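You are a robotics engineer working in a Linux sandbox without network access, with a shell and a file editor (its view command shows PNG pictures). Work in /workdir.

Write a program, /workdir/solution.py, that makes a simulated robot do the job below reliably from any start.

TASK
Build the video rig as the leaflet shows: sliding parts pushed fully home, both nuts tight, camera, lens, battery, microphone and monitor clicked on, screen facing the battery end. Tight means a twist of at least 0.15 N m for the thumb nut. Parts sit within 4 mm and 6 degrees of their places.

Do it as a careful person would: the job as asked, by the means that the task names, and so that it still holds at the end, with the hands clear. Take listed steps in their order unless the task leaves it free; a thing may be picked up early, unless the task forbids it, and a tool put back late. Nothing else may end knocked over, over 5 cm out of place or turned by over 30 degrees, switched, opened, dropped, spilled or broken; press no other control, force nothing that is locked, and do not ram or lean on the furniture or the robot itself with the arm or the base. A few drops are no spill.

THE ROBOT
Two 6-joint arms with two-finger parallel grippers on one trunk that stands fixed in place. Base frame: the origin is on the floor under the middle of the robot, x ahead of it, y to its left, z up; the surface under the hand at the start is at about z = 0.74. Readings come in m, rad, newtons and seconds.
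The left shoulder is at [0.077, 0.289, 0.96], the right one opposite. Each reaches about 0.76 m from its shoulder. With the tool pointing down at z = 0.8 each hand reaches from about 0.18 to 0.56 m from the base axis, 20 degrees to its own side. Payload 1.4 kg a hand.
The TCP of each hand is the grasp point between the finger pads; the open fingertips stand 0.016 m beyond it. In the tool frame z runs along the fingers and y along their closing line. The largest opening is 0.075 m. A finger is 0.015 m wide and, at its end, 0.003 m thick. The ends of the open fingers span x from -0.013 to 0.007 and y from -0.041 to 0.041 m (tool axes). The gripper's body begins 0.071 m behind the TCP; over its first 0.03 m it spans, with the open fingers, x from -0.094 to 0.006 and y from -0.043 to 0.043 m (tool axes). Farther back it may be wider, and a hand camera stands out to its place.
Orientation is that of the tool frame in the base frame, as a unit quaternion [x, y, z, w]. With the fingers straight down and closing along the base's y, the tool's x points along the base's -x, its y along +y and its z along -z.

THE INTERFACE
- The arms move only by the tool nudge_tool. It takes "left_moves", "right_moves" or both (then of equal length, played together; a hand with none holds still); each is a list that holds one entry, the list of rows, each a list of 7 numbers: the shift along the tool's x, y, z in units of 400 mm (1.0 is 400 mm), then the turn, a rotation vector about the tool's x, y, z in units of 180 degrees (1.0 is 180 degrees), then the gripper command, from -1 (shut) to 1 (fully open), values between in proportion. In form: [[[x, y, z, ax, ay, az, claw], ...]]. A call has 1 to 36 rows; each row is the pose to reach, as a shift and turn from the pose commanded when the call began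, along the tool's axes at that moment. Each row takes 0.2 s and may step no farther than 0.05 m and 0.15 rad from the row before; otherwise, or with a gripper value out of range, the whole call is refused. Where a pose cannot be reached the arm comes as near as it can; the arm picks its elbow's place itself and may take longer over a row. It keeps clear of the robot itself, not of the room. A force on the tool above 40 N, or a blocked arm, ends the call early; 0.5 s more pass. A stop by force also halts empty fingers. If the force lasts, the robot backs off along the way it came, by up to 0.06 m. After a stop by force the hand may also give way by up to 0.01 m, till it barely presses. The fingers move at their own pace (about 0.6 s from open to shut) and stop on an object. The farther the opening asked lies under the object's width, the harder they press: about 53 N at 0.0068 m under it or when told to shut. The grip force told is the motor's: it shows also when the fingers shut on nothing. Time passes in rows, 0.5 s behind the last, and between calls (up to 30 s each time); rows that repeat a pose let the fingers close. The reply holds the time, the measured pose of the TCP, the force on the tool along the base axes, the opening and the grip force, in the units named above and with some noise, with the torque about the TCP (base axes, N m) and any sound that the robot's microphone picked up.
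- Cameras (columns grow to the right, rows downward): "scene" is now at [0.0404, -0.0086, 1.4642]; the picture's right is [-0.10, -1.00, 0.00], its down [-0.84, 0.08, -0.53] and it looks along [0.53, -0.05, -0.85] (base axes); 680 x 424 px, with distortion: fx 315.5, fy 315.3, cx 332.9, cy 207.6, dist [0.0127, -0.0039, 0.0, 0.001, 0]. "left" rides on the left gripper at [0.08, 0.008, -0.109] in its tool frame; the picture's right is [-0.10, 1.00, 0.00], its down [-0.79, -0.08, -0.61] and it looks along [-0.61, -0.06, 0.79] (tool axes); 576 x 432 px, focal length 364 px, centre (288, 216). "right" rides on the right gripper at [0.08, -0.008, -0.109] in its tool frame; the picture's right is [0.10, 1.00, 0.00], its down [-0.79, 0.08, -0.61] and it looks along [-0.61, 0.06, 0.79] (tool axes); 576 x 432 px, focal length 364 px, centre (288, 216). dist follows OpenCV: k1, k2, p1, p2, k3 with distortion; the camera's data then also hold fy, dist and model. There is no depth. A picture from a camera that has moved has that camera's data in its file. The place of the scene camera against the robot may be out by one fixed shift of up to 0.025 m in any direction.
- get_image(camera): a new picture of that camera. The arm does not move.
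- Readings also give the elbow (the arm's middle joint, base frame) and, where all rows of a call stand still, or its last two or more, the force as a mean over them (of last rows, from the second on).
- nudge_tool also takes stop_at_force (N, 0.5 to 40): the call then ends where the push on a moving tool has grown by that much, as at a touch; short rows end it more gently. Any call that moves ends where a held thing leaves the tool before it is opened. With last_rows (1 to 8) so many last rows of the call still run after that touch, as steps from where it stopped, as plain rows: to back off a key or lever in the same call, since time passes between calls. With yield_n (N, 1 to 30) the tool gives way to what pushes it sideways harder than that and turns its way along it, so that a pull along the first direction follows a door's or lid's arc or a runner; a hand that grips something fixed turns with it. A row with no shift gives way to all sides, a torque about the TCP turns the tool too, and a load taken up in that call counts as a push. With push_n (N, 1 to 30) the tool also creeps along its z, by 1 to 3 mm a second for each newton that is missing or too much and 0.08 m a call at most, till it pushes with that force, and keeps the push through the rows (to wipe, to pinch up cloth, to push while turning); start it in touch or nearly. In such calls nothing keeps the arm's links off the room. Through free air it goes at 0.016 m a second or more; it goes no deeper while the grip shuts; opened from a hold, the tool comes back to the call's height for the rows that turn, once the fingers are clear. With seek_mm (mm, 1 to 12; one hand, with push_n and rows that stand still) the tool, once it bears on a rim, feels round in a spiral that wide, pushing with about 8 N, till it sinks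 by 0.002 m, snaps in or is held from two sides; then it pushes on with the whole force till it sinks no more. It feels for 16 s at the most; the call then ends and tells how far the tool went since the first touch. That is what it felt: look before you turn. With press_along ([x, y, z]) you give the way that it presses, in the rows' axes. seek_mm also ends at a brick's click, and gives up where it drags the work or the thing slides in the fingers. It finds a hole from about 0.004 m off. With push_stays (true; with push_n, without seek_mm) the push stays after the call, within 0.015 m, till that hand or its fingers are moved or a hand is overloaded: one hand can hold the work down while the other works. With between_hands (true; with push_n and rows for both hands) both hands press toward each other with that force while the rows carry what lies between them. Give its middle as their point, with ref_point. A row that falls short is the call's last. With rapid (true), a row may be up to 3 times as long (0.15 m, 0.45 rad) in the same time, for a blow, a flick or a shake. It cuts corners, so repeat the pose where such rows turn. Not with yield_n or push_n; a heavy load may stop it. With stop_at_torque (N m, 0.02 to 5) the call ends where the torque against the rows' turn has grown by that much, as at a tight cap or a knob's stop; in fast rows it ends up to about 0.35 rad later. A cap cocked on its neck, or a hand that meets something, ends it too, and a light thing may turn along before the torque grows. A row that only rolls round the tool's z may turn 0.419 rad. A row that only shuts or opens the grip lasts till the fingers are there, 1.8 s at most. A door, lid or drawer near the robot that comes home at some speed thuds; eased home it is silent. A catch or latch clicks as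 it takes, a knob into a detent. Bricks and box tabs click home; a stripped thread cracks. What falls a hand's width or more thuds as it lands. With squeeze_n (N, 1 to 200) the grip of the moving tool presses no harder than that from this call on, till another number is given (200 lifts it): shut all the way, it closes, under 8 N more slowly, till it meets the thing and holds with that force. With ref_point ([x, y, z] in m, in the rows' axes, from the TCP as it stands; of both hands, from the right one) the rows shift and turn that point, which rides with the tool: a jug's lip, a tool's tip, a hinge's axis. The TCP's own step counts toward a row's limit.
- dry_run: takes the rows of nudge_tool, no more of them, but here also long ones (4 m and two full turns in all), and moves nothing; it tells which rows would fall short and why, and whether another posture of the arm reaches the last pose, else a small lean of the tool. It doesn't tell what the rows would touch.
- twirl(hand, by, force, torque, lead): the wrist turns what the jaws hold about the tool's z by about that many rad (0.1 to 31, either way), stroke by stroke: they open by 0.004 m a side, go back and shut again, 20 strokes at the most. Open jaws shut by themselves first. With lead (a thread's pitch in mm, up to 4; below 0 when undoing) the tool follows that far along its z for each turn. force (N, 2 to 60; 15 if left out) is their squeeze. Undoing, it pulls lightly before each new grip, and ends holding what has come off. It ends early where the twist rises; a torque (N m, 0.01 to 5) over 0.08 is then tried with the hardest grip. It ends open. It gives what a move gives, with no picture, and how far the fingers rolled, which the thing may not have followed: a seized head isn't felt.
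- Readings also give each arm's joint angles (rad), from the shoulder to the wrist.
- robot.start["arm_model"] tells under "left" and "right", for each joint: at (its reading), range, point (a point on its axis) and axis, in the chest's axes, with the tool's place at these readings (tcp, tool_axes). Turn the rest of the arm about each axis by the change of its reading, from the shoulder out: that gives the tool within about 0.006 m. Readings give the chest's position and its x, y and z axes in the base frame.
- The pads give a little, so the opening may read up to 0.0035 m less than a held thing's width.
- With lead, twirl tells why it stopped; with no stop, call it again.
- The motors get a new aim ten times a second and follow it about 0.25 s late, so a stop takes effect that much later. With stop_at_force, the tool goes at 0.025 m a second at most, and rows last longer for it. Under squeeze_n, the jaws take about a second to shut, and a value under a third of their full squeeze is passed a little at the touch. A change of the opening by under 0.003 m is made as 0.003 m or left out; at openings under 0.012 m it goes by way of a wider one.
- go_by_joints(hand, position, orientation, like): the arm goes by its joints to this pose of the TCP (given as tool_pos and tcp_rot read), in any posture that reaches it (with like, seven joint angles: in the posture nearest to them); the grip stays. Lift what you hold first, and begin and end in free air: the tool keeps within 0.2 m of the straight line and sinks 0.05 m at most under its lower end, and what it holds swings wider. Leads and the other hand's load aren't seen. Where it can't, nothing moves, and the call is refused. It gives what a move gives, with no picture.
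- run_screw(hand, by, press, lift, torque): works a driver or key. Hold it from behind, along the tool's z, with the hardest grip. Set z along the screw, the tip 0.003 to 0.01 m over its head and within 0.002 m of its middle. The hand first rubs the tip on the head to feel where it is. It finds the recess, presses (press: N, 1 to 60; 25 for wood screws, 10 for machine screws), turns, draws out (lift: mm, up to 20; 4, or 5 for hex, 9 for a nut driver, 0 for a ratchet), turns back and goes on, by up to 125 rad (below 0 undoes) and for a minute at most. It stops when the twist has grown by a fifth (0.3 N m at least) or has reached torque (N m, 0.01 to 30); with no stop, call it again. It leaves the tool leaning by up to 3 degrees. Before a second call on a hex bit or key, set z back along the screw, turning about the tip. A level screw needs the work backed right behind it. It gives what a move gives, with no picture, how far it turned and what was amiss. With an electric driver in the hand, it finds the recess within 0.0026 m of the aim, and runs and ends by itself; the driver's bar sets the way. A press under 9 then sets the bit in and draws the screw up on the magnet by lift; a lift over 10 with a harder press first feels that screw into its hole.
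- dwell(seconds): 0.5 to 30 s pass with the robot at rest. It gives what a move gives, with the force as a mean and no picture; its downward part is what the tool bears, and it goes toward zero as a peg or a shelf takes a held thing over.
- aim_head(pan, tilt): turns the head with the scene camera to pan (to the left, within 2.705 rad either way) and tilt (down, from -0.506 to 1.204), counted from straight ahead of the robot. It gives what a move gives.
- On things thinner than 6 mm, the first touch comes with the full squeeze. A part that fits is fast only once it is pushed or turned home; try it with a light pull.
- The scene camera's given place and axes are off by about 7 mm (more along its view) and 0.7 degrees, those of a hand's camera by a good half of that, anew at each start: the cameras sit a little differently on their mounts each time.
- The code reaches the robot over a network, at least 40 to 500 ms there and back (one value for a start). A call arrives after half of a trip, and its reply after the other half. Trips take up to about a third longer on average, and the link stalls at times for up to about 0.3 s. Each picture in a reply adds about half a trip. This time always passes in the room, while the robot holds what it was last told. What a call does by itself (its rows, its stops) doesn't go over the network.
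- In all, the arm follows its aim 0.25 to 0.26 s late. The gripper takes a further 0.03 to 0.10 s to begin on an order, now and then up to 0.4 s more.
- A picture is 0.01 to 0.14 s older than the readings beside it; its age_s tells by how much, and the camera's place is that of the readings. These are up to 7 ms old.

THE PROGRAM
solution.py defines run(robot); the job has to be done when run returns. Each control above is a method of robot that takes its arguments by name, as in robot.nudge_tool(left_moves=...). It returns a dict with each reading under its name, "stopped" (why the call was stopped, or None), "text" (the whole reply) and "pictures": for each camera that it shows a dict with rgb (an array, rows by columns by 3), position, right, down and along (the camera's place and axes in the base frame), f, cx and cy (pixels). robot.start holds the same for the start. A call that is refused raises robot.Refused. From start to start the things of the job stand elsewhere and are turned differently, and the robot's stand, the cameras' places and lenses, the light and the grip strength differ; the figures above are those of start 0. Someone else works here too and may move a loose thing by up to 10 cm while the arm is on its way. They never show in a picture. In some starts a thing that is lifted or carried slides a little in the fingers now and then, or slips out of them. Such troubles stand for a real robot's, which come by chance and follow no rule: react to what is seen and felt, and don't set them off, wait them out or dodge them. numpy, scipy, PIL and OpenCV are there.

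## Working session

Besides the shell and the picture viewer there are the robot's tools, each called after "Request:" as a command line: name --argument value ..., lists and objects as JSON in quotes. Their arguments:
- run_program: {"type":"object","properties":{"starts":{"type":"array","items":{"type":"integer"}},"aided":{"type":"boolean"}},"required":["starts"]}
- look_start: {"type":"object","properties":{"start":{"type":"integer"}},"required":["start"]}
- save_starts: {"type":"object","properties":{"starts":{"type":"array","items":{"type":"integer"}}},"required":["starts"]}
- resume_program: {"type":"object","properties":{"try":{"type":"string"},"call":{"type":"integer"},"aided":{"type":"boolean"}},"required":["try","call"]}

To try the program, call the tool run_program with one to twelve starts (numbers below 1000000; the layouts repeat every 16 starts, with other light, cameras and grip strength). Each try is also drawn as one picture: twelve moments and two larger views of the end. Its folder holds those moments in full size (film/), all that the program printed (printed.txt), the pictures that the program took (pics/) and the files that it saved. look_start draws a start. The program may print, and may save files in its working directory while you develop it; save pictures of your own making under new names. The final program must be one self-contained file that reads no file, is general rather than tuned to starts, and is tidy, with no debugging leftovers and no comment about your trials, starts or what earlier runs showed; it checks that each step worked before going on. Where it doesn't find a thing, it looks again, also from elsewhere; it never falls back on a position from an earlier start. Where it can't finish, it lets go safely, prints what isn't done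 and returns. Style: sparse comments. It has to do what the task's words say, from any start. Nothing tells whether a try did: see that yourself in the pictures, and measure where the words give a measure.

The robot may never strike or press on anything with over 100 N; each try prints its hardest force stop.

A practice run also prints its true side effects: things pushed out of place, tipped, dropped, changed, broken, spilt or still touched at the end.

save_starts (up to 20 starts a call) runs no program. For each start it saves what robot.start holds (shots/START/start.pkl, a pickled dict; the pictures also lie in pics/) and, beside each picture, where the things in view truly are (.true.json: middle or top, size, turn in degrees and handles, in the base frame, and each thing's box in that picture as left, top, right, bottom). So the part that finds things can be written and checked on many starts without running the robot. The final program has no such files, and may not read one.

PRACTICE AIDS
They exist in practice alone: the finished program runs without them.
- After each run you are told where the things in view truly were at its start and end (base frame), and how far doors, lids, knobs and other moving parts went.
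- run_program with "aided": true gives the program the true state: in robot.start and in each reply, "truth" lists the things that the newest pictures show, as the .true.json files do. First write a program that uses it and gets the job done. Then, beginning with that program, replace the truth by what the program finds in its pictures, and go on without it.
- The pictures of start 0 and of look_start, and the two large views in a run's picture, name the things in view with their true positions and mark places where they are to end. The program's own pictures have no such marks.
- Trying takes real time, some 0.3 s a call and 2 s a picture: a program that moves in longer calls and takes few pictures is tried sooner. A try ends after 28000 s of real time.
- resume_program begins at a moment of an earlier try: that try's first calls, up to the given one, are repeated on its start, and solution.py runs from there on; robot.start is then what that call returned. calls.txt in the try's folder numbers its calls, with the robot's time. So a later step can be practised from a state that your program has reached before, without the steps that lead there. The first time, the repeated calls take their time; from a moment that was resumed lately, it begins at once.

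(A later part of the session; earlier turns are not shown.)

```bash
cd /workdir && cat dev/kin.py dev/shapes.py dev/models.py
```

```text
import numpy as np
from scipy.spatial.transform import Rotation as Rot

PI = np.pi
X, Y, Z = np.eye(3)


def rx(a):
    c, s = np.cos(a), np.sin(a)
    return np.array([[1, 0, 0], [0, c, -s], [0, s, c]])


def ry(a):
    c, s = np.cos(a), np.sin(a)
    return np.array([[c, 0, s], [0, 1, 0], [-s, 0, c]])


def rz(a):
    c, s = np.cos(a), np.sin(a)
    return np.array([[c, -s, 0], [s, c, 0], [0, 0, 1]])


def rexp(v):
    a = np.sqrt(v[0] ** 2 + v[1] ** 2 + v[2] ** 2)
    if a < 1e-12:
        return np.eye(3)
    K = np.array([[0, -v[2], v[1]], [v[2], 0, -v[0]], [-v[1], v[0], 0]]) / a
    return np.eye(3) + np.sin(a) * K + (1 - np.cos(a)) * K @ K


def rlog(R):
    v = np.array([R[2, 1] - R[1, 2], R[0, 2] - R[2, 0], R[1, 0] - R[0, 1]]) / 2
    s, c = np.linalg.norm(v), (np.trace(R) - 1) / 2
    if c < -0.9:
        return Rot.from_matrix(R).as_rotvec()
    return v if s < 1e-9 else v / s * np.arctan2(s, c)


def pose(R=None, p=None):
    M = np.eye(4)
    if R is not None:
        M[:3, :3] = R
    if p is not None:
        M[:3, 3] = p
    return M


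def shift(x=0., y=0., z=0.):
    return pose(None, (x, y, z))


def inv(M):
    return pose(M[:3, :3].T, -M[:3, :3].T @ M[:3, 3])


def apply(M, pts):
    return np.asarray(pts) @ M[:3, :3].T + M[:3, 3]


def unit(v):
    v = np.asarray(v, float)
    return v / np.linalg.norm(v)


def wrap(a):
    return (a + PI) % (2 * PI) - PI


DOWN = np.diag([-1., 1, -1])
SIDE = {'left': 1, 'right': -1}
UPPER, FORE, FORE_BEND, WRIST = 0.264, 0.25224, 0.24017, 0.0741
HAND = np.array([0.044, 0, 0.1662])
Q_MIN = np.array([-2.58, -1.535, 0.035, -1.535, 0.035, -2.059])
Q_MAX = np.array([3.01, 2.059, 3.054, 1.535, 3.106, 2.059])


def root(side):
    return np.array([0.06, 0.3 * SIDE[side], 0.96])


def chain(side, q):
    s = SIDE[side]
    R1 = rz(-s * q[0])
    p2 = root(side) + 0.02 * R1[:, 0]
    p3 = p2 + R1 @ ry(q[1])[:, 2] * UPPER
    p4 = p3 + R1 @ ry(q[1] + q[2] - FORE_BEND)[:, 2] * FORE
    R4 = R1 @ ry(q[1] + q[2] + q[3])
    p5 = p4 + R4[:, 2] * WRIST
    R6 = R4 @ rx(-s * (q[4] - PI / 2)) @ rz(-s * q[5])
    points = np.array([root(side), p2, p3, p4, p5, p5])
    axes = np.array([-s * Z, R1[:, 1], R1[:, 1], R1[:, 1], -s * R4[:, 0], -s * R6[:, 2]])
    return pose(R6, p5 + R6 @ HAND), points, axes


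def fk(side, q):
    return chain(side, q)[0]


def jacobian(side, q, point=None):
    M, points, axes = chain(side, q)
    return np.hstack([np.cross(axes, (M[:3, 3] if point is None else point) - points), axes]).T


def ik(side, M, margin=0.0):
    s = SIDE[side]
    w = M[:3, 3] - M[:3, :3] @ HAND - root(side)
    az = np.arctan2(w[1], w[0])
    R = rz(-az) @ M[:3, :3]
    pitch = np.arctan2(R[0, 2], R[2, 2]) % (2 * PI)
    R = ry(-pitch) @ R
    yaw, roll = np.arctan2(-R[1, 2], R[2, 2]), np.arctan2(-R[0, 1], R[0, 0])
    r = np.hypot(w[0], w[1]) - 0.02 - WRIST * np.sin(pitch)
    h = w[2] - WRIST * np.cos(pitch)
    c = (r * r + h * h - UPPER ** 2 - FORE ** 2) / (2 * UPPER * FORE)
    if abs(c) > 1:
        return None
    bend = np.arccos(c)
    q2 = np.arctan2(r, h) - np.arctan2(FORE * np.sin(bend), UPPER + FORE * c)
    q3 = bend + FORE_BEND
    q = np.array([-s * az, q2, q3, wrap(pitch - q2 - q3), PI / 2 - s * yaw, -s * roll])
    if np.any(q < Q_MIN + margin) or np.any(q > Q_MAX - margin):
        return None
    return q
import numpy as np
from kin import *

COLOURS = {
    'table': (150, 185, 150), 'black': (48, 48, 50), 'dark': (70, 70, 72), 'grey': (95, 95, 97), 'hole': (12, 12, 12),
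    'steel': (160, 160, 160), 'white': (220, 220, 215), 'brass': (190, 150, 40), 'red': (215, 50, 35),
    'dark red': (80, 12, 8), 'orange': (240, 125, 45), 'yellow': (240, 210, 45), 'blue': (55, 110, 200),
    'screen': (120, 165, 200), 'glass': (35, 60, 75), 'wood': (215, 170, 105), 'tint': (55, 70, 65),
    'open': (150, 185, 150)}
PAINT = list(COLOURS)
RGB = np.array([COLOURS[c] for c in PAINT], float)


def box(x, y, z, colour, round=0.0):
    return dict(span=np.array([x, y, z], float).T / 1000, axis=-1, colour=colour, round=round / 1000, flat=0)


def cyl(axis, along, centre, dia, colour, round=0.0):
    spans = [(c - dia / 2, c + dia / 2) for c in centre]
    spans.insert(axis, along)
    return dict(box(*spans, colour, round), axis=axis)


def decal(axis, at, facing, centre, size, colour):
    along = sorted((at, at + 0.1 * facing))
    if np.isscalar(size):
        return dict(cyl(axis, along, centre, size, colour), flat=facing * (axis + 1))
    spans = [(c - s / 2, c + s / 2) for c, s in zip(centre, size)]
    spans.insert(axis, along)
    return dict(box(*spans, colour), flat=facing * (axis + 1))


def pm(a):
    return -a, a


def rod_holes(x, facing, z, colour='hole'):
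    return [decal(0, x, facing, (y, z), 18, colour) for y in (-30, 30)]
from shapes import *

SHAPES = {
    'base': [box(pm(82.5), pm(65), (0, 12), 'dark', 3), box((-75, 65), pm(45), (12, 48), 'black'),
             cyl(2, (48, 56), (-55, 0), 6, 'steel'), cyl(2, (48, 56), (-5, 0), 6, 'steel'),
             box((40, 50), pm(14), (48, 58), 'brass', 1.5), *rod_holes(-75, -1, 30)],
    'rod': [cyl(0, pm(100), (0, 0), 15, 'steel', 1)],
    'focus': [box(pm(11), pm(42), pm(12), 'red'), box(pm(10), (-54, -42), (-4, 40), 'red'),
              cyl(1, (-57, -54), (0, 21), 46, 'white'), cyl(1, (-73, -57), (0, 21), 36, 'black', 1.5),
              cyl(0, pm(4), (-36, 45), 24, 'black'),
              *rod_holes(-11, -1, 0, 'dark red'), *rod_holes(11, 1, 0, 'dark red')],
    'matte': [box(pm(11), pm(42), pm(12), 'black'), box((-26, 0), pm(52), (13, 97), 'dark'),
              box((0, 13), pm(47), (13, 97), 'dark'), decal(2, 97, 1, (5, 0), (9, 82), 'hole'),
              decal(0, 13, 1, (0, 56), 38, 'open'), decal(0, -26, -1, (0, 55), (99, 79), 'hole'),
              *rod_holes(-11, -1, 0), *rod_holes(11, 1, 0)],
    'filter': [box(pm(3), pm(40), (0, 80), 'blue'), box(pm(3.5), pm(16), (80, 101), 'blue', 1.5),
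               decal(0, 3, 1, (0, 40), (64, 64), 'tint'), decal(0, -3, -1, (0, 40), (64, 64), 'tint')],
    'plate': [box((-46, 86), pm(22), (0, 8), 'white'), box((-86, -46), pm(22), (0, 8), 'yellow'),
              box((-76, -56), pm(3.5), (8, 18), 'yellow', 1), box((64, 76), pm(6), (8, 18), 'black', 1),
              decal(2, 8, 1, (-25, 0), 7, 'hole'), decal(2, 8, 1, (25, 0), 7, 'hole')],
    'camera': [box(pm(45), pm(29), (0, 8), 'black'), box(pm(45), pm(29), (8, 70), 'grey', 3),
               cyl(2, (70, 88), (-25, 0), 6, 'steel'), cyl(2, (70, 88), (25, 0), 6, 'steel'),
               decal(0, -45, -1, (0, 39), 50, 'steel'), decal(0, -45.1, -1, (0, 39), 22, 'black'),
               decal(2, 0, -1, (-25, 0), 7, 'hole'), decal(2, 0, -1, (25, 0), 7, 'hole')],
    'lens': [cyl(0, (-73, -67), (0, 0), 48, 'black'), cyl(0, (-67, -64), (0, 0), 48, 'white'),
             cyl(0, (-64, 0), (0, 0), 47, 'black', 3), cyl(0, (0, 10), (0, 0), 20, 'steel', 1),
             decal(0, -73, -1, (0, 0), 41, 'glass')],
    'battery': [box(pm(16), pm(28), (0, 60), 'orange', 2.5), decal(1, 28, 1, (0, 42), (22, 23), 'black'),
                decal(1, -28, -1, (0, 42), (22, 23), 'black'), decal(2, 0, -1, (0, 0), (11, 29), 'dark red')],
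    'nut': [cyl(2, (4, 16), (0, 0), 22, 'red'), cyl(2, (0, 4), (0, 0), 14, 'dark red'),
            decal(2, 16, 1, (0, 0), 6.2, 'hole')],
    'mic': [box(pm(15), pm(15), (0, 12), 'dark', 1.5), box(pm(7), pm(7), (12, 29), 'dark'),
            cyl(0, (-3, 40), (0, 37), 18, 'steel'), cyl(0, (-63, -3), (0, 37), 26, 'yellow', 3),
            decal(2, 0, -1, (0, 0), (21, 8), 'hole')],
    'monitor': [box(pm(15), pm(15), (0, 12), 'dark', 1.5), box(pm(8), pm(42), (12, 68), 'dark', 1.5),
                decal(0, 8, 1, (0, 40), (77, 49), 'screen'), decal(2, 0, -1, (0, 0), (13, 13), 'hole')],
    'rod rest': [box(pm(60), pm(45), (0, 12), 'wood')],
    'lens rest': [box(pm(30), pm(30), (0, 4), 'wood'), box(pm(30), (17, 23), (4, 13), 'wood'),
                  box(pm(30), (-23, -17), (4, 13), 'wood')],
    'filter rest': [box(pm(25), pm(35), (0, 4), 'wood'), box((4, 14), pm(35), (4, 30), 'wood'),
                    box((-14, -4), pm(35), (4, 30), 'wood')],
}
```

```bash
cd /workdir && cat dev/vision.py dev/hand.py
```

```text
import numpy as np
import cv2
from kin import *
from shapes import *
from models import *

TABLE = 0.74


class Model:
    """Axis-aligned boxes and cylinders, with points sampled along their edges."""

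    def __init__(self, solids, spacing=0.0015):
        self.solids = solids
        self.lo, self.hi = (np.array([s['span'][k] for s in solids]) for k in (0, 1))
        self.axis = np.array([s['axis'] for s in solids])
        self.paint = np.array([PAINT.index(s['colour']) for s in solids])
        self.round = np.array([s['round'] for s in solids])
        self.flat = np.array([s['flat'] for s in solids])
        self.centre = (self.lo.min(0) + self.hi.max(0)) / 2
        self.size = self.hi.max(0) - self.lo.min(0)
        self.radius = np.linalg.norm(self.size) / 2
        edges = [e + (k,) for k, s in enumerate(solids) for e in self._edges(s, spacing)]
        self.p, self.t, self.n1, self.n2 = (
            np.vstack([np.broadcast_to(e[i], e[0].shape) for e in edges]) for i in range(4))
        self.solid = np.concatenate([np.full(len(e[0]), e[4]) for e in edges])
        self.group = np.concatenate([np.full(len(e[0]), g) for g, e in enumerate(edges)])
        self.spacing = spacing

    @staticmethod
    def _edges(s, spacing):
        c, h, E = s['span'].mean(0), np.diff(s['span'], axis=0)[0] / 2, np.eye(3)
        face = np.sign(s['flat']) * E[abs(s['flat']) - 1]
        out = []
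        if s['axis'] < 0:
            for a in range(3):
                n = max(int(2 * (h[a] - s['round']) / spacing) - 1, 1)
                along = ((np.arange(n) + 1) / (n + 1) * 2 - 1)[:, None] * (h[a] - s['round']) * E[a]
                for n1 in (E[a - 1], -E[a - 1]):
                    for n2 in (E[a - 2], -E[a - 2]):
                        if not s['flat']:
                            out.append((c + h * (n1 + n2) + along, E[a], n1, n2))
                        elif (n1 + n2) @ face > 0.5:
                            out.append((c + h * (n1 + n2) + along, E[a], face, face))
        else:
            a = s['axis']
            n = max(int(2 * PI * h[a - 1] / spacing / 4), 3)
            for end in [face] if s['flat'] else [E[a], -E[a]]:
                for quarter in range(4):
                    phi = (quarter + (np.arange(n) + 0.5) / n)[:, None] * PI / 2
                    out_n = np.cos(phi) * E[a - 2] + np.sin(phi) * E[a - 1]
                    out.append((c + h * (end + out_n), np.cross(E[a], out_n), end, end if s['flat'] else out_n))
        return out

    def outline(self, eye):
        """Edge points that face the eye: sharp places, rounded places, tangents, solids, groups, softness."""
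        v = eye - self.p
        f1, f2 = np.sum(v * self.n1, 1), np.sum(v * self.n2, 1)
        n = np.where(((f1 > 0) & (f2 > 0))[:, None], self.n1 + self.n2,
                     np.abs(f2)[:, None] * self.n1 + np.abs(f1)[:, None] * self.n2)
        n /= np.linalg.norm(n, axis=1, keepdims=True) + 1e-12
        r = self.round[self.solid]
        keep = (f1 > 0) | (f2 > 0)
        parts = [[a[keep] for a in (self.p, self.p + r[:, None] * (n - self.n1 - self.n2), self.t, self.solid,
                                    self.group, r * ((f1 > 0) & (f2 > 0)))]]
        for k in np.flatnonzero((self.axis >= 0) & (self.flat == 0)):
            a, c, h = self.axis[k], (self.lo[k] + self.hi[k]) / 2, (self.hi[k] - self.lo[k]) / 2
            e = np.eye(3)[a]
            d = (eye - c) * (1 - e)
            cos = h[a - 1] / max(np.linalg.norm(d), 1e-9)
            if cos < 0.95:
                m = max(int(2 * (h[a] - self.round[k]) / self.spacing) - 1, 1)
                along = ((np.arange(m) + 1) / (m + 1) * 2 - 1)[:, None] * (h[a] - self.round[k]) * e
                for sign in (1, -1):
                    p = c + along + h[a - 1] * (cos * unit(d) + sign * np.sqrt(1 - cos ** 2) * np.cross(e, unit(d)))
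                    parts.append([p, p, np.tile(e, (m, 1)), np.full(m, k),
                                  np.full(m, self.group[-1] + 2 * k + 1 + (sign > 0)), np.zeros(m)])
        return [np.concatenate(a) for a in zip(*parts)]

    def cast(self, o, D):
        """First hit of rays from o: distance, solid and surface normal."""
        Dn = np.where(np.abs(D) < 1e-9, 1e-9, D)
        t1, t2 = (self.lo - o)[None] / Dn[:, None], (self.hi - o)[None] / Dn[:, None]
        near, far = np.minimum(t1, t2), np.maximum(t1, t2)
        for k in np.flatnonzero(self.axis >= 0):
            i, j = self.axis[k] - 1, self.axis[k] - 2
            c = o - (self.lo[k] + self.hi[k]) / 2
            a, b = Dn[:, i] ** 2 + Dn[:, j] ** 2, Dn[:, i] * c[i] + Dn[:, j] * c[j]
            disc = b * b - a * (c[i] ** 2 + c[j] ** 2 - (self.hi[k, i] - self.lo[k, i]) ** 2 / 4)
            root = np.sqrt(np.maximum(disc, 0))
            near[:, k, i] = near[:, k, j] = np.where(disc > 0, (-b - root) / a, np.inf)
            far[:, k, i] = far[:, k, j] = (root - b) / a
        enter = np.maximum(np.maximum(near[..., 0], near[..., 1]), near[..., 2])
        leave = np.minimum(np.minimum(far[..., 0], far[..., 1]), far[..., 2])
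        enter[(enter > leave) | (enter < 0)] = np.inf
        k, rows = enter.argmin(1), np.arange(len(D))
        t, face = enter[rows, k], near[rows, k].argmax(1)
        face = np.where(self.flat[k] != 0, np.abs(self.flat[k]) - 1, face)
        normal = -np.eye(3)[face] * np.sign(Dn)
        curved = (self.axis[k] >= 0) & (face != self.axis[k]) & np.isfinite(t)
        kc = k[curved]
        radial = (o + D[curved] * t[curved, None] - (self.lo[kc] + self.hi[kc]) / 2) * (1 - np.eye(3)[self.axis[kc]])
        normal[curved] = radial / np.linalg.norm(radial, axis=1, keepdims=True)
        return t, k, normal


MODELS = {name: Model(solids) for name, solids in SHAPES.items()}


class View:
    """One picture of a hand camera. Poses are those of models in the camera's frame."""

    def __init__(self, picture, blocked=None):
        self.rgb = np.ascontiguousarray(picture['rgb']).astype(np.float32)
        self.f, self.c = picture['f'], np.array([picture['cx'] - 0.5, picture['cy'] - 0.5])
        self.h, self.w = self.rgb.shape[:2]
        self.blocked = np.full((self.h, self.w), np.inf, np.float32) if blocked is None else blocked
        self.up = np.array([picture[k][2] for k in ('right', 'down', 'along')])
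        self.soft = cv2.GaussianBlur(self.rgb, (0, 0), 0.7)
        px = cv2.resize(self.soft, None, fx=0.25, fy=0.25, interpolation=cv2.INTER_AREA).reshape(-1, 3)
        rg, bg = px[:, 0] / (px[:, 1] + 1), px[:, 2] / (px[:, 1] + 1)
        green = px[(rg > 0.55) & (rg < 0.93) & (bg > 0.55) & (bg < 0.97) & (px[:, 1] > 70)]
        self.gain = np.median(green, 0) / RGB[0] if len(green) > 150 else np.ones(3)

    def project(self, p):
        return p[..., :2] / p[..., 2:] * self.f + self.c

    def directions(self, P, tangent):
        """Pixels of these edge points, their tangents and normals in the picture, and their foreshortening."""
        uv = self.project(P)
        T = self.project(P + 1e-3 * tangent) - uv
        length = np.linalg.norm(T, axis=1) + 1e-9
        T /= length[:, None]
        return uv, T, T[:, ::-1] * [1, -1], length * P[:, 2] / self.f * 1e3

    def rays(self, uv):
        return np.column_stack([(uv - self.c) / self.f, np.ones(len(uv))])

    def sample(self, image, uv):
        uv = uv.astype(np.float32)
        if uv.ndim == 2:
            return self.sample(image, uv[:, None])[:, 0]
        return cv2.remap(image, uv[..., 0], uv[..., 1], cv2.INTER_LINEAR, borderMode=cv2.BORDER_REPLICATE)

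    def inside(self, uv, margin=2):
        return np.all((uv > margin) & (uv < np.array([self.w, self.h]) - 1 - margin), axis=-1)

    def block_depth(self, uv):
        ij = np.clip(np.rint(uv).astype(int), 0, [self.w - 1, self.h - 1])
        return self.blocked[ij[..., 1], ij[..., 0]]

    def cast(self, uv, bodies):
        """Depth, body, solid, normal and expected colour at these pixels."""
        D = self.rays(uv)
        depth, body, solid = np.full(len(D), np.inf), np.full(len(D), -1), np.full(len(D), -1)
        normal, paint = np.tile(self.up, (len(D), 1)), np.zeros(len(D), int)
        norm2 = np.sum(D * D, 1)
        for b, (model, M) in enumerate(bodies):
            c = apply(M, model.centre)
            near = np.flatnonzero(c @ c - np.maximum(D @ c, 0) ** 2 / norm2 < model.radius ** 2)
            if len(near):
                t, k, n = model.cast(-M[:3, :3].T @ M[:3, 3], D[near] @ M[:3, :3])
                hit = t < depth[near]
                i = near[hit]
                depth[i], body[i], solid[i], paint[i] = t[hit], b, k[hit], model.paint[k[hit]]
                normal[i] = n[hit] @ M[:3, :3].T
        colour = RGB[paint] * self.gain * np.clip(0.62 + 0.38 * normal @ self.up, 0.45, 1)[:, None]
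        return depth, body, solid, normal, paint, colour


class Profiles:
    """Points of a model, with the picture's edges found along their normals."""

    def measure(self, view, M, p, t, group, reach, colour, vague, soft):
        self.view, self.reach, self.n, self.p, self.group = view, reach, len(p), p, group
        if self.n < 8:
            return
        P = apply(M, p)
        self.uv, T, self.N, _ = view.directions(P, t @ M[:3, :3].T)
        self.px_per_m = view.f / P[:, 2]
        self.blur = soft * self.px_per_m
        d = np.arange(-reach - 2, reach + 2.01, 0.5)
        line = self.uv[:, None] + d[None, :, None] * self.N[:, None]
        strip = sum(view.sample(view.soft, line + s * T[:, None]) for s in (-1.5, 0, 1.5)) / 3
        grad = strip[:, 4:] - strip[:, :-4]
        level = (strip[:, 4:] + strip[:, :-4]).mean(2) / 2
        change = colour[1] - colour[0]
        size = np.linalg.norm(change, axis=1)
        sure = (size > 0.55 * np.linalg.norm(colour, axis=2).min(0) + 12) & ~vague
        along = np.einsum('ndc,nc->nd', grad, change / (size[:, None] + 1e-9))
        g = np.where(sure[:, None], np.maximum(along, -0.15 * along), np.linalg.norm(grad, axis=2))
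        g[~view.inside(line[:, 2:-2], 1) | (view.block_depth(line[:, 2:-2]) < P[:, 2:] + 0.004)] = 0
        half = np.where(sure[:, None], np.maximum(0.13 * size[:, None], 4), 0) + 2.5 + 0.05 * level
        mid = g[:, 1:-1]
        peak = (mid > g[:, :-2]) & (mid >= g[:, 2:]) & (g[:, :-2] > 0) & (g[:, 2:] > 0)
        bend = np.minimum(g[:, :-2] - 2 * mid + g[:, 2:], -1e-6)
        place = d[3:-3] + 0.25 * np.clip((g[:, :-2] - g[:, 2:]) / bend, -1, 1)
        worth = np.where(peak, mid ** 2 / (mid ** 2 + half[:, 1:-1] ** 2), 0)
        best = np.argsort(-(worth * (1 + 0.001 * mid)), axis=1)[:, :4 + reach // 3]
        self.place, self.worth = np.take_along_axis(place, best, 1), np.take_along_axis(worth, best, 1)

    def offsets(self, M):
        """Shift of each point along its normal at pose M, and its derivative by a twist in the model's frame."""
        P = apply(M, self.p)
        v = self.view
        g = np.column_stack([self.N, -np.sum(self.N * P[:, :2], 1) / P[:, 2]]) * (v.f / P[:, 2:]) @ M[:3, :3]
        return np.sum((v.project(P) - self.uv) * self.N, 1), np.hstack([g, np.cross(self.p, g)])

    def match(self, M, sigma):
        """Residuals, weights and derivatives for the likeliest picture edge at each point."""
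        d, J = self.offsets(M)
        r = self.place - d[:, None]
        w = self.worth * np.exp(-0.5 * r ** 2 / (sigma ** 2 + (0.4 * self.blur[:, None]) ** 2))
        k, rows = w.argmax(1), np.arange(self.n)
        r, w = r[rows, k], w[rows, k]
        count = np.bincount(self.group, w)[self.group]
        bias = 0.15 ** 2 + (0.00012 * self.px_per_m) ** 2 + (0.35 * self.blur) ** 2
        return r, w / (0.3 + count * bias), J, w

    def table(self, sigma):
        grid = np.arange(-self.reach, self.reach + 0.01, 0.5)
        return (self.worth[:, None] * np.exp(-0.5 * (grid[None, :, None] - self.place[:, None]) ** 2 / sigma ** 2)).max(2)


class Edges(Profiles):
    """The edges of a model that show at pose M among the other bodies."""

    def __init__(self, view, model, M, others=(), reach=8, most=700):
        sharp, p, t, solid, group, soft = model.outline(-M[:3, :3].T @ M[:3, 3])
        P = apply(M, p)
        i = np.flatnonzero(P[:, 2] > 0.03)
        i = i[view.inside(view.project(P[i]), 3)]
        i = i[view.block_depth(view.project(P[i])) > P[i, 2] + 0.004]
        i = thin(i, 2 * most)
        S = apply(M, sharp[i])
        at, _, N, length = view.directions(S, t[i] @ M[:3, :3].T)
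        depth, body, hit, normal, paint, colour = (
            a.reshape((2, len(i)) + a.shape[1:])
            for a in view.cast(np.vstack([at - 0.6 * N, at + 0.6 * N]), [(model, M), *others]))
        own = (body == 0) & (hit == solid[i]) & (np.abs(depth - S[:, 2]) < 0.006)
        level = np.abs(np.minimum(depth[0], 9) - np.minimum(depth[1], 9)) < 0.003
        same = (paint[0] == paint[1]) & (np.sum(normal[0] * normal[1], 1) > 0.9) & level
        hidden = (depth < S[:, 2] - np.where(body > 0, 0.001, 0.006)).any(0)
        ok = thin(np.flatnonzero(own.any(0) & ~hidden & ~same & (length > 0.25)), most)
        i, self.solid = i[ok], solid[i[ok]]
        vague = np.isin(paint[:, ok], [PAINT.index('steel'), PAINT.index('open')]).any(0)
        self.measure(view, M, p[i], t[i], group[i], reach, colour[:, ok], vague, soft[i])


def thin(items, most):
    return items if len(items) <= most else items[np.linspace(0, len(items) - 1, most).astype(int)]


def moved(M, twist):
    return M @ pose(rexp(twist[3:]), twist[:3])


def twist_between(A, B):
    D = inv(A) @ B
    return np.r_[D[:3, 3], rlog(D[:3, :3])]


def adjoint(M):
    """Takes twists from M's own frame to the frame it is given in."""
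    R, A = M[:3, :3], np.zeros((6, 6))
    A[:3, :3] = A[3:, 3:] = R
    A[:3, 3:] = np.cross(M[:3, 3], R.T).T
    return A


def spread(shift, turn):
    return np.diag(np.r_[np.ones(3) * shift, np.ones(3) * turn] ** 2)


RNG = np.random.default_rng(0)


def search(view, model, M, cov, others):
    """Annealed random search over poses near M for the best edge match."""
    probe = Edges(view, model, M, others, 2, 100)
    if probe.n < 8:
        return M
    J = probe.offsets(M)[1]
    reach = int(np.clip(2.5 * np.sqrt(np.einsum('ni,ij,nj->n', J, cov, J).mean()) + 3, 5, 36))
    e = Edges(view, model, M, others, reach, 260)
    if e.n < 8:
        return M
    J = e.offsets(M)[1]
    L = np.linalg.cholesky(cov + 1e-14 * np.eye(6))
    A = (J @ L).astype(np.float32)
    val, vec = np.linalg.eigh(A.T @ A / e.n)
    A, L, gain = A @ vec, L @ vec, np.sqrt(np.maximum(val, 1e-6))
    z = RNG.normal(size=(1500, 6)) * np.minimum(1, gain / 3)
    z[0] = 0
    base = np.arange(e.n) * (4 * reach + 1)
    for sigma in (max(reach / 7, 2), 2.5, 1.8, 1.3, 1.0):
        table = e.table(sigma)
        table -= 0.5 * table.mean(1, keepdims=True)
        table[:, [0, -1]] = 0
        table = table.ravel()
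        for _ in range(2):
            idx = np.clip((z.astype(np.float32) @ A.T * 2 + 2 * reach + 0.5).astype(np.int32), 0, 4 * reach)
            score = table[idx + base].mean(1) - 0.004 * np.sum(z * z, 1)
            top = z[np.argsort(-score)[:40]]
            z = np.vstack([top, top[RNG.integers(0, 40, 500) // RNG.integers(1, 4, 500)]
                           + RNG.normal(size=(500, 6)) * np.minimum(0.5, 0.5 * sigma / gain)])
    return moved(M, L @ z[0])


class Fit:
    """The pose of a model in a view, from a guess M with covariance cov (twists in the model's frame)."""

    def __init__(self, view, model, M, cov, others=(), wide=True):
        guess, prior = M, np.linalg.inv(cov + 1e-14 * np.eye(6))
        self.info, self.score, self.n = np.zeros((6, 6)), 0.0, 0
        if wide:
            M = search(view, model, M, cov, others)
        for sigmas in ((2.5, 2, 1.5, 1.2), (1.2, 1, 0.8, 0.8)):
            e = Edges(view, model, M, others, 5)
            if e.n < 8:
                break
            for sigma in sigmas:
                r, w, J, good = e.match(M, sigma)
                self.info = J.T @ (w[:, None] * J)
                M = moved(M, np.linalg.solve(self.info + prior, J.T @ (w * r) - prior @ twist_between(guess, M)))
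            self.score, self.n, self.edges = good.mean(), e.n, e
            self.pull = J.T @ (w * e.match(M, 0.8)[0])
        self.M, self.cov = M, np.linalg.inv(self.info + prior)
import numpy as np
import cv2
from scipy.spatial import ConvexHull
from vision import *

# Outline of the left hand's shut fingers in mm: x, y, z and the way each corner moves as they open.
CORNERS = np.array([
    (7.58, 2.27, 8.28, 1), (7.67, 6.39, -15.29, 1), (7.84, 22.05, -53.17, 1), (-1.53, -0.13, 16.55, 1),
    (-16.22, -0.26, 1.15, 1), (-42.79, 1.46, -28.58, 1), (7.53, -2.14, 8.26, -1), (7.68, -6.22, -15.25, -1),
    (8.29, -22.96, -56.73, -1), (-1.54, 0.07, 16.56, -1), (-16.21, 0.11, 1.15, -1), (-48.52, -2.1, -34.7, -1),
    (8.1, -30, -65.93, 1), (8.26, -2, -65.95, 1), (8.92, -3.98, -64.58, -1), (8.91, -20.98, -64.65, -1)])
LINES = np.array([(1, 0), (2, 1), (6, 7), (7, 8), (14, 15), (3, 4), (4, 5), (10, 9), (11, 10), (12, 13)])
FINGER_TIP = [(7.7, 0, 12), (7.7, 2, 12), (-1.5, 0, 16.5), (-1.5, 2, 16.5),
              (7.7, 0, -15.3), (7.7, 6.4, -15.3), (-31, 0.5, -15.3), (-31, 6, -15.3)]
FINGER_ROOT = FINGER_TIP[4:] + [(8.3, 23, -55), (8.5, 23.5, -66), (8.5, 2, -66), (-60, 23, -55), (-80, 2, -66),
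                                (-80, 23, -66)]


def corners(x, y, z):
    return [(a, b, c) for a in x for b in y for c in z]


def hand_blocks(side, width):
    """Convex pieces of the hand that its own camera sees, in the tool frame."""
    half = width * 500
    pieces = [(np.array(p) + (0, half, 0)) * (1, s, 1) for p in (FINGER_TIP, FINGER_ROOT) for s in (1, -1)]
    pieces += [corners((-20, 8.5), (half - 35, half + 24), (-80, -65.5)), corners((-90, 0), pm(48), (-100, -76))]
    return [np.array(p) * (1, SIDE[side], 1) / 1000 for p in pieces]


def hand_depth(picture, side, width, mount):
    """Depth of the hand's own parts at each pixel."""
    h, w = picture['rgb'].shape[:2]
    f, c = picture['f'], np.array([picture['cx'] - 0.5, picture['cy'] - 0.5])
    depth = np.full((h, w), np.inf, np.float32)
    for piece in hand_blocks(side, width):
        P = apply(inv(mount), piece)
        mask = np.zeros((h, w), np.uint8)
        cv2.fillConvexPoly(mask, cv2.convexHull(np.rint(P[:, :2] / P[:, 2:] * f + c).astype(np.int32)), 1)
        v, u = np.nonzero(mask)
        planes = np.unique(ConvexHull(P).equations.round(7), axis=0)
        planes = planes[planes[:, 3] > 0]
        slope = np.column_stack([(u - c[0]) / f, (v - c[1]) / f, np.ones(len(u))]) @ planes[:, :3].T
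        t = np.minimum((planes[:, 3] / np.maximum(-slope, 1e-3)).max(1), P[:, 2].max())
        depth[v, u] = np.minimum(depth[v, u], t)
    return cv2.erode(np.minimum(depth, 9), np.ones((7, 7), np.uint8))


def finger_edges(view, side, width, M, reach):
    Q = (CORNERS[:, :3] / 1000 + np.outer(CORNERS[:, 3] * width / 2, Y)) * (1, SIDE[side], 1)
    group = np.repeat(np.arange(10 if width > 0.03 else 5), 22)
    a, b = Q[LINES[group, 0]], Q[LINES[group, 1]]
    p = a + (b - a) * np.resize(np.linspace(0.08, 0.92, 22), len(group))[:, None]
    t = (b - a) / np.linalg.norm(b - a, axis=1, keepdims=True) * SIDE[side]
    colour = np.array([np.tile(c, (len(p), 1)) for c in (RGB[0] * view.gain, (60., 60, 60))])
    e = Profiles()
    e.measure(view, M, p, t, group, reach, colour, group % 5 == 4, np.zeros(len(p)))
    return e


def find_mount(side, shots, nominal):
    """The camera's true pose in the tool frame, from pictures of the fingers at known openings."""
    M = guess = inv(nominal)
    for step in (0.0007, 0.00025):
        grid = np.stack(np.meshgrid(*[np.arange(-20, 21) * step] * 3), -1).reshape(-1, 3).astype(np.float32)
        score = 0
        for view, width in shots:
            e = finger_edges(view, side, width, M, 44)
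            idx = np.clip((grid @ e.offsets(M)[1][:, :3].T.astype(np.float32) * 2 + 88.5).astype(np.int16), 0, 176)
            score = score + e.table(2.5)[np.arange(e.n), idx].sum(1)
        M = moved(M, np.r_[grid[score.argmax()], 0, 0, 0])
    prior = adjoint(M).T @ np.linalg.inv(spread(0.005, 0.003)) @ adjoint(M)
    for sigma in (3, 2, 1.5, 1, 1, 1):
        H, b = prior.copy(), -prior @ twist_between(guess, M)
        for view, width in shots:
            r, w, J, _ = finger_edges(view, side, width, M, 8).match(M, sigma)
            H, b = H + J.T @ (w[:, None] * J), b + J.T @ (w * r)
        M = moved(M, np.linalg.solve(H, b))
    return inv(M)
```

```bash
cd /workdir && cat dev/data.py dev/geom.py dev/explore.py dev/mont.py dev/crops.py; cat solution.py
```

```text
import sys; sys.path.insert(0,'/workdir/dev')
import pickle
from hand import *
from explore import truths,CAM
NAMES={'rig base':'base','support rod':'rod','focus unit':'focus','matte box':'matte','filter frame':'filter','top plate':'plate','box camera':'camera','camera lens':'lens','rig battery':'battery','thumb nut':'nut','camera microphone':'mic','camera monitor':'monitor','rod rest':'rod rest','lens rest':'lens rest','filter rest':'filter rest'}
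def campose(p): return pose(Rot.from_matrix(np.array([p['right'],p['down'],p['along']]).T).as_matrix(),p['position'])
def true_pose(t):
    n=NAMES[t['name']]; y=np.radians(t['yaw']); k=np.radians(t['tilt']); R=rz(y)
    if t['tilt']>45:
        if n in('camera','mic'): R=R@rx(k)
        if n=='rod': R=rz(y-PI/2)
        if n=='lens': R=rz(y+PI/2)
        if n=='battery': R=R@ry(k)
        if n=='monitor': R=R@ry(k)@rz(PI)
    return n,pose(R,np.array(t['centre'])-R@MODELS[n].centre)
import functools
@functools.cache
def mount(s,side):
    d=pickle.load(open(f'/workdir/shots/{s}/start.pkl','rb'))
    return find_mount(side,[(View(d['pictures'][side]),0.075)],CAM[side])
@functools.cache
def open_block(s,side):
    d=pickle.load(open(f'/workdir/shots/{s}/start.pkl','rb'))
    return hand_depth(d['pictures'][side],side,0.075,mount(s,side))
def draw(view,bodies,sc=2,crop=None,gamma=0.55,others=True):
    im=cv2.resize((255*(view.rgb[...,::-1]/255)**gamma).astype(np.uint8),None,fx=sc,fy=sc,interpolation=cv2.INTER_CUBIC)
    pts=[]
    for k,(m,M) in enumerate(bodies):
        e=Edges(view,m,M,[b for j,b in enumerate(bodies) if j!=k] if others else [],5)
        if e.n<8: continue
        w=e.match(M,0.8)[3]
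        for uv,ww in zip(e.uv,w):
            x,y=np.rint((uv+0.5)*sc-0.5).astype(int); im[y:y+2,x:x+2]=(0,255,0) if ww>0.4 else (255,0,255)
        if crop==k: pts=e.uv
    if crop is not None and len(pts):
        lo,hi=pts.min(0),pts.max(0); c=(lo+hi)/2*sc; h=(hi-lo).max()*sc*0.55+8
        im=cv2.getRectSubPix(im,(int(2*h),int(2*h)),tuple(map(float,c)))
    return im[::-1,::-1].copy()
def sheet(ims,out,cols=4,size=400):
    ims=[cv2.resize(i,(size,int(size*ims[0].shape[0]/ims[0].shape[1])),interpolation=cv2.INTER_AREA) for i in ims]
    while len(ims)%cols: ims.append(ims[0]*0)
    cv2.imwrite(out,np.vstack([np.hstack(ims[i:i+cols]) for i in range(0,len(ims),cols)]))
def views(name,starts=(1,12)):
    for s in starts:
        log=pickle.load(open(f'/workdir/runs/006_start{s}/log.pkl','rb'))
        th=[true_pose(t) for t in truths(s) if t['name'] in NAMES]
        for i,l in enumerate(log):
            if name is None or NAMES[l['name']]==name:
                yield s,i,l,View(l['pic'],open_block(s,l['side'])),inv(campose(l['pic'])@inv(CAM[l['side']])@mount(s,l['side'])),th
# bundle adjustment of the part shapes:  python3 dev/geom.py name [iters]
import sys; sys.path.insert(0,'/workdir/dev')
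from data import *
import copy,time
np.set_printoptions(precision=1,suppress=True,linewidth=150)
def prior_cov(M):   # camera error seen in the model's frame
    A=adjoint(inv(M)); return A@spread(0.004,0.025)@A.T+spread(0.002,0.01)
def adjust(name,obs,iters=4,sd=0.002):
    solids=copy.deepcopy(SHAPES[name]); S0=np.array([s['span'] for s in solids]); ns=len(solids)
    for it in range(iters):
        m=Model(solids); H=np.zeros((6*ns,6*ns)); b=np.zeros(6*ns); sc=[]
        for o in obs:
            f=Fit(o['v'],m,o['M'],prior_cov(o['M'])*(1 if it<2 else 0.1),o['others'],wide=it<2); o['M']=f.M; o['score']=f.score; sc.append(f.score)
            if f.n<30 or f.score<0.25: continue
            e=Edges(o['v'],m,f.M,o['others'],12); r,w,J,g=e.match(f.M,max(5-1.5*it,1.2))
            u=(e.p-m.lo[e.solid])/(m.hi-m.lo)[e.solid]; A=np.zeros((e.n,ns,2,3)); rows=np.arange(e.n)
            A[rows,e.solid,0]=J[:,:3]*(1-u); A[rows,e.solid,1]=J[:,:3]*u; A=A.reshape(e.n,-1)
            Hp=np.linalg.inv(J.T@(w[:,None]*J)+np.linalg.inv(prior_cov(f.M))); B=A.T@(w[:,None]*J)
            H+=A.T@(w[:,None]*A)-B@Hp@B.T; b+=A.T@(w*r)-B@Hp@(J.T@(w*r))
        S=np.array([s['span'] for s in solids]); x=S.ravel()
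        def tie(row,val,s):
            nonlocal H,b; row=row.ravel(); H+=np.outer(row,row)/s**2; b+=row*(val-row@x)/s**2
        for k,s in enumerate(solids):
            for a in range(3):
                for e_ in(0,1):
                    row=np.zeros((ns,2,3)); row[k,e_,a]=1
                    tie(row,S0[k,e_,a],0.00005 if (k,e_,a) in FIX.get(name,()) else sd)
            if s['axis']>=0:
                row=np.zeros((ns,2,3)); row[k,:,s['axis']-1]=(-1,1); row[k,:,s['axis']-2]=(1,-1); tie(row,0,1e-5)
            if s['flat']:
                a=abs(s['flat'])-1; row=np.zeros((ns,2,3)); row[k,:,a]=(-1,1); tie(row,0.0001,1e-6)
                out=int(s['flat']>0); j=[j for j in range(k) if abs(S0[j,out,a]-S0[k,1-out,a])<1e-6][0]
                row=np.zeros((ns,2,3)); row[k,1-out,a]=1; row[j,out,a]=-1; tie(row,0,1e-6)
        d=np.linalg.solve(H,b).reshape(ns,2,3)
        for s,dd in zip(solids,d): s['span']=s['span']+dd
    print(name,'scores',np.round(np.array(sc)*100))
    for s,s0 in zip(solids,S0):
        sp=s['span']*1000
        print(' ',s['colour'][:6].ljust(6),'CYL' if s['axis']>=0 else 'box','flat' if s['flat'] else '    ',*[(f'[{sp[0,a]:.1f},{sp[1,a]:.1f}]' if (s['axis']<0 and not s['flat']) or a==s['axis'] else f'c{sp[:,a].mean():.1f} d{sp[1,a]-sp[0,a]:.1f}').ljust(16) for a in range(3)],f' max change {np.abs(s["span"]-s0).max()*1000:.1f}')
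    return Model(solids)
both=lambda k,a:[(k,0,a),(k,1,a)]
FIX={'base':both(0,0)+both(0,1)+[(0,0,2),(4,1,2)],'focus':both(2,0)+[(0,0,2),(0,1,1),(3,0,1)],'matte':both(1,1)+[(0,0,2),(1,1,2)],'filter':both(0,1)+[(0,0,2),(1,1,2)],
 'plate':[(0,1,0),(1,0,0),(0,0,2)]+both(0,1),'camera':both(0,0)+both(0,1)+[(0,0,2)],'lens':[(0,0,0),(3,1,0)],'battery':both(0,0)+both(0,1)+both(0,2),'nut':both(0,0)+[(0,1,2)],
 'mic':[(0,0,2),(2,1,0),(3,0,0)]+both(0,1),'monitor':both(1,1)+[(0,0,2),(1,1,2)],'rod rest':both(0,0)+both(0,1)+[(0,0,2)]}
if __name__=='__main__':
  ims=[]
  for name in sys.argv[1:]:
    obs=[]
    for s,i,l,v,C,th in views({'lens rest':'lens','filter rest':'filter','rod':'rod rest'}.get(name,name)):
        cand=[k for k,(n,M) in enumerate(th) if n==name]
        if not cand: continue
        k=min(cand,key=lambda k:np.linalg.norm((C@th[k][1])[:2,3]))
        obs.append(dict(v=v,M=C@th[k][1],others=[(MODELS[n],C@M) for j,(n,M) in enumerate(th) if j!=k],id=f'{s}:{i}'))
    m=adjust(name,obs,5)
    for o in thin(np.array(sorted(obs,key=lambda o:o['score'])),12//len(sys.argv[1:])):
        im=cv2.resize(draw(o['v'],[(m,o['M'])],3,0),(400,400),interpolation=cv2.INTER_AREA); cv2.putText(im,o['id']+f" {o['score']:.2f}",(3,14),0,0.5,(0,0,255),1); ims.append(im)
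  sheet(ims,'tmp/m.png',4)
import numpy as np, pickle, os
from kin import *
CAM={'left':np.array([[-0.0976,-0.787,-0.6092,0.0804],[0.9952,-0.0772,-0.0598,0.0086],[0,-0.6121,0.7908,-0.1106],[0,0,0,1]]),
     'right':np.array([[0.0973,-0.787,-0.6092,0.0803],[0.9953,0.0769,0.0595,-0.0091],[0,-0.6121,0.7908,-0.1083],[0,0,0,1]])}
for k in CAM: CAM[k][:3,:3]=Rot.from_matrix(CAM[k][:3,:3]).as_matrix()
def read(r,side):
    return pose(Rot.from_quat(r[side+'_tcp_rot']).as_matrix(),r[side+'_tool_pos'])
def joints(r,side): return np.delete(r[side+'_joint angles'],2)
class Arm:
    def __init__(s,robot,side):
        s.robot,s.side=robot,side; s.last=robot.start; s.cmd=read(s.last,side); s.claw=1.0; s.synced=False
    def goj(s,M):
        s.last=s.robot.go_by_joints(hand=s.side,position=M[:3,3].tolist(),orientation=Rot.from_matrix(M[:3,:3]).as_quat().tolist())
        s.cmd=M.copy(); return s.last
    def rows(s,Ms,**kw):
        for i in range(0,len(Ms),36):
            rows=[]
            for M in Ms[i:i+36]:
                D=inv(s.cmd)@M
                rows.append([*(D[:3,3]/0.4).tolist(),*(rlog(D[:3,:3])/PI).tolist(),float(s.claw)])
            s.last=s.robot.nudge_tool(**{s.side+'_moves':[rows]},**kw)
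            s.cmd=Ms[i:i+36][-1].copy()
            if s.last['stopped']: print('STOPPED',s.last['stopped']); break
        return s.last
    def line(s,M,step=0.04,hold=0,**kw):
        d=M[:3,3]-s.cmd[:3,3]; w=rlog(s.cmd[:3,:3].T@M[:3,:3])
        n=int(max(np.linalg.norm(d)/step,np.linalg.norm(w)/0.14))+1
        return s.rows([pose(s.cmd[:3,:3]@rexp(w*t),s.cmd[:3,3]+d*t) for t in np.arange(1,n+1)/n]+[M]*hold,**kw)
    def grip(s,w,n=1,**kw):
        s.claw=float(np.clip(2*w/0.075-1,-1,1)); return s.rows([s.cmd]*n,**kw)
    def snap(s,log,**extra):
        r=s.robot.get_image(camera=s.side); p=r['pictures'][s.side]
        log.append(dict(side=s.side,pic=p,tool=read(s.last,s.side),q=joints(s.last,s.side),width=s.last[s.side+'_gripper_width'],truth=r.get('truth'),cmd=s.cmd.copy(),**extra))
        return r
HULL=np.array([[x,y,z] for x,ys,z in [(-0.013,(.041,0),0.016),(0.007,(.041,0),0.016),(0.007,(.05,),-0.03),(-0.04,(.05,),-0.03),(-0.094,(.06,0),-0.071),(0.006,(.06,0),-0.071),(-0.094,(.05,),-0.11),(0.1,(.03,),-0.11),(0.075,(.03,),-0.09),(-0.08,(.035,),-0.2),(-0.01,(.035,),-0.2)] for y0 in ys for y in {y0,-y0}])
def looks(side,target,eye,v=-0.2):
    """tool poses with the camera at eye, seeing target at picture height v"""
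    out=[]
    d=unit(np.array(target)-eye)
    R0=rexp(unit(np.cross(Z,d)+1e-9)*np.arccos(d[2]))
    for roll in np.radians(np.arange(0,360,10)):
        M=pose(R0@rz(roll)@rx(np.arctan(v)),eye)@inv(CAM[side])
        q=ik(side,M,0.05)
        if q is not None: out.append((M,q))
    return out
import json,glob
def truths(s):
    th={}
    for c in ['scene','left','right']:
        for t in json.load(open(f'/workdir/shots/{s}/pics/000_{c}.true.json'))['things']:
            th[(t['name'],tuple(t['centre']))]=t
    return list(th.values())
def dense_hull():
    pts=[]
    for z,x0,x1,y in [(0.016,-0.013,0.007,.041),(-0.005,-0.025,0.007,.048),(-0.03,-0.045,0.007,.055),(-0.05,-0.07,0.007,.06),(-0.071,-0.094,0.007,.065),(-0.1,-0.094,0.1,.05),(-0.13,-0.08,0.1,.04),(-0.18,-0.085,0,.04),(-0.24,-0.1,0,.05)]:
        for x in np.linspace(x0,x1,int((x1-x0)/0.02)+2):
            for yy in np.linspace(-y,y,6): pts.append((x,yy,z))
    return np.array(pts)
DH=dense_hull()
def clearance(M,things,side,q):
    h=np.vstack([apply(M,DH)]); d=h[:,2].min()-0.74
    for t in things:
        r=np.hypot(*sorted(t['size'])[1:])/2
        dd=np.maximum(np.hypot(*(h[:,:2]-t['centre'][:2]).T)-r,h[:,2]-t['foot_top_z'][1])
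        d=min(d,dd.min())
    lf=h[(h[:,1]>-0.27)&(h[:,1]<0.36)&(h[:,2]<1.05)]
    if len(lf): d=min(d,(0.63+(lf[:,2]-0.74)*0.3-lf[:,0]).min())
    d=min(d,np.maximum(h[:,0]-0.17,h[:,2]-0.95).min())
    return d
import sys,cv2,numpy as np
# usage: mont.py out cols scale rot files...
out,cols,sc,rot=sys.argv[1],int(sys.argv[2]),float(sys.argv[3]),int(sys.argv[4])
ims=[]
for f in sys.argv[5:]:
    im=cv2.imread(f)
    if rot&1: im=im[::-1,::-1]
    if rot&2: im=(255*(im/255.)**0.55).astype(np.uint8)
    im=cv2.resize(im,None,fx=sc,fy=sc,interpolation=cv2.INTER_CUBIC if sc>1 else cv2.INTER_AREA)
    cv2.putText(im,f.split('/')[-1][:-4],(4,14),0,0.45,(0,255,255),1)
    ims.append(im)
h=max(i.shape[0] for i in ims);w=max(i.shape[1] for i in ims)
rows=(len(ims)+cols-1)//cols
M=np.zeros((rows*h,cols*w,3),np.uint8)
for k,i in enumerate(ims): M[k//cols*h:k//cols*h+i.shape[0],k%cols*w:k%cols*w+i.shape[1]]=i
cv2.imwrite(out,M)
import sys; sys.path.insert(0,'/workdir/dev')
import pickle,cv2,numpy as np
from kin import *
def campose(p): return pose(np.array([p['right'],p['down'],p['along']]).T,p['position'])
def upright(l,c,half,size=380,gamma=0.55):
    p=l['pic']; C=campose(p)
    tr=[t for t in l['truth'] if t['name']==l['name']]
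    d=c-C[:3,3]; dist=np.linalg.norm(d); d=d/dist
    r=unit(np.cross(d,Z)); dn=np.cross(d,r)
    f=size/2/(half/dist)
    K=np.array([[p['f'],0,p['cx']],[0,p['f'],p['cy']],[0,0,1]]);K2=np.array([[f,0,size/2],[0,f,size/2],[0,0,1]])
    H=K@C[:3,:3].T@np.array([r,dn,d]).T@np.linalg.inv(K2)
    im=cv2.warpPerspective(p['rgb'][...,::-1],H,(size,size),flags=cv2.INTER_CUBIC|cv2.WARP_INVERSE_MAP)
    return (255*(im/255.)**gamma).astype(np.uint8)
if __name__=='__main__':
    from explore import truths
    name,half=sys.argv[1],float(sys.argv[2]); ims=[]
    for s in (1,12):
        log=pickle.load(open(f'runs/006_start{s}/log.pkl','rb'))
        c=np.array([t for t in truths(s) if t['name']==name][0]['centre'])
        for i,l in enumerate(log):
            if l['name']==name:
                im=upright(l,c,half,320); cv2.putText(im,f"{s}:{i} el{l['el']} az{l['az']}",(3,12),0,0.45,(0,0,255),1); ims.append(im)
    print(len(ims))
    ims=ims[:20]
    while len(ims)%5: ims.append(ims[0]*0)
    cv2.imwrite('tmp/m.png',np.vstack([np.hstack(ims[i:i+5]) for i in range(0,len(ims),5)]))
import sys; sys.path.insert(0,'/workdir/dev')
from explore import *
def run(robot):
    np.set_printoptions(precision=1,suppress=True,linewidth=170)
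    L,R=Arm(robot,'left'),Arm(robot,'right'); log=[]
    def base():
        t=[t for t in robot.get_image(camera='scene')['truth'] if t['name']=='rig base'][0]; return t['centre'],t['yaw'],t['tilt']
    R.grip(0)
    # push at the battery end, sideways
    P=pose(rz(0.3)@DOWN,(0.375,-0.085,0.88)); R.goj(P); R.line(shift(z=-0.10)@P)
    for k in range(9):
        r=R.line(shift(x=0.015)@R.cmd,step=0.005); print(r['right_tool_pos'],R.cmd[:3,3]*1000,r['right_wrist_force'],r['stopped'],base())
        if r['stopped']: break
    R.line(pose(R.cmd[:3,:3],np.array(r['right_tool_pos'])-[0.01,0,0]));R.line(shift(z=0.12)@R.cmd)
    c,yaw,_=base()
    P=pose(rz(0.3)@DOWN,(c[0]+0.11,c[1],0.88)); P=pose(rz(0.3)@DOWN,(c[0]-0.03,c[1]-0.125,0.88)); R.goj(P); R.line(shift(z=-0.10)@P)
    for k in range(8):
        r=R.line(shift(y=0.03)@R.cmd,step=0.005); print(r['right_tool_pos'],R.cmd[:3,3]*1000,r['right_wrist_force'],r['stopped'],base())
        if r['stopped']: break
    R.line(pose(R.cmd[:3,:3],np.array(r['right_tool_pos'])-[0,0.01,0]));R.line(shift(z=0.12)@R.cmd)
```

```bash
cd /workdir && python3 -c "
import json
d=json.load(open('shots/0/pics/000_scene.true.json'))
print(json.dumps(d)[:3500])
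"; ls shots/0 shots/0/pics; ls runs/006_start1 runs/006_start1/pics | head -30
```

```text
{"time_s": 0.0, "things": [{"name": "rig base", "centre": [0.541, 0.092, 0.769], "size": [0.165, 0.13, 0.058], "yaw": -150.0, "tilt": 0, "foot_top_z": [0.74, 0.798], "box": [253, 162, 309, 229]}, {"name": "support rod", "centre": [0.411, 0.327, 0.759], "size": [0.015, 0.015, 0.2], "yaw": 162.0, "tilt": 90, "foot_top_z": [0.752, 0.767], "box": [135, 231, 196, 250]}, {"name": "support rod", "centre": [0.459, 0.312, 0.759], "size": [0.015, 0.015, 0.2], "yaw": 162.0, "tilt": 90, "foot_top_z": [0.752, 0.767], "box": [146, 214, 204, 232]}, {"name": "focus unit", "centre": [0.622, 0.274, 0.774], "size": [0.046, 0.115, 0.069], "yaw": -104.0, "tilt": 0, "foot_top_z": [0.74, 0.809], "box": [190, 167, 199, 188]}, {"name": "matte box", "centre": [0.588, 0.398, 0.794], "size": [0.04, 0.104, 0.109], "yaw": -81.0, "tilt": 0, "foot_top_z": [0.74, 0.849], "box": [132, 161, 170, 203]}, {"name": "top plate", "centre": [0.655, -0.251, 0.749], "size": [0.172, 0.044, 0.018], "yaw": 36.0, "tilt": 0, "foot_top_z": [0.74, 0.758], "box": [364, 139, 380, 155]}, {"name": "box camera", "centre": [0.356, -0.018, 0.769], "size": [0.09, 0.058, 0.088], "yaw": 102.0, "tilt": 90, "foot_top_z": [0.74, 0.798], "box": [294, 232, 340, 277]}, {"name": "camera lens", "centre": [0.366, 0.14, 0.77], "size": [0.048, 0.048, 0.083], "yaw": -179.0, "tilt": 90, "foot_top_z": [0.744, 0.796], "box": [229, 240, 268, 264]}, {"name": "rig battery", "centre": [0.457, -0.438, 0.756], "size": [0.032, 0.056, 0.06], "yaw": 93.0, "tilt": 90, "foot_top_z": [0.74, 0.772], "box": [457, 194, 490, 219]}, {"name": "thumb nut", "centre": [0.365, -0.353, 0.748], "size": [0.022, 0.022, 0.016], "yaw": -66.0, "tilt": 0, "foot_top_z": [0.74, 0.756],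 "box": [445, 236, 456, 246]}, {"name": "thumb nut", "centre": [0.66, -0.045, 0.748], "size": [0.022, 0.022, 0.016], "yaw": -89.0, "tilt": 0, "foot_top_z": [0.74, 0.756], "box": [317, 154, 324, 163]}, {"name": "camera microphone", "centre": [0.463, -0.151, 0.755], "size": [0.103, 0.03, 0.05], "yaw": -177.0, "tilt": 92, "foot_top_z": [0.739, 0.771], "box": [362, 196, 377, 231]}, {"name": "camera monitor", "centre": [0.626, -0.456, 0.752], "size": [0.03, 0.084, 0.068], "yaw": 35.0, "tilt": 97, "foot_top_z": [0.733, 0.772], "box": [441, 153, 473, 171]}, {"name": "lens rest", "centre": [0.367, 0.144, 0.746], "size": [0.06, 0.06, 0.013], "yaw": -88.0, "tilt": 0, "foot_top_z": [0.74, 0.753], "box": [236, 261, 263, 269]}, {"name": "rod rest", "centre": [0.435, 0.319, 0.749], "size": [0.12, 0.09, 0.018], "yaw": -108.0, "tilt": 0, "foot_top_z": [0.74, 0.758], "box": [149, 215, 204, 258]}]}
shots/0:
pics
start.pkl

shots/0/pics:
000_left.json
000_left.png
000_left.true.json
000_right.json
000_right.png
000_right.true.json
000_scene.json
000_scene.png
000_scene.true.json
runs/006_start1:
calls.txt
film
film.png
log.pkl
pics
printed.txt
solution.py

runs/006_start1/pics:
000_left.json
000_left.png
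000_right.json
000_right.png
000_scene.json
000_scene.png
006_left.json
006_left.png
011_left.json
011_left.png
015_left.json
015_left.png
020_left.json
020_left.png
025_left.json
025_left.png
030_left.json
030_left.png
034_left.json
034_left.png
```

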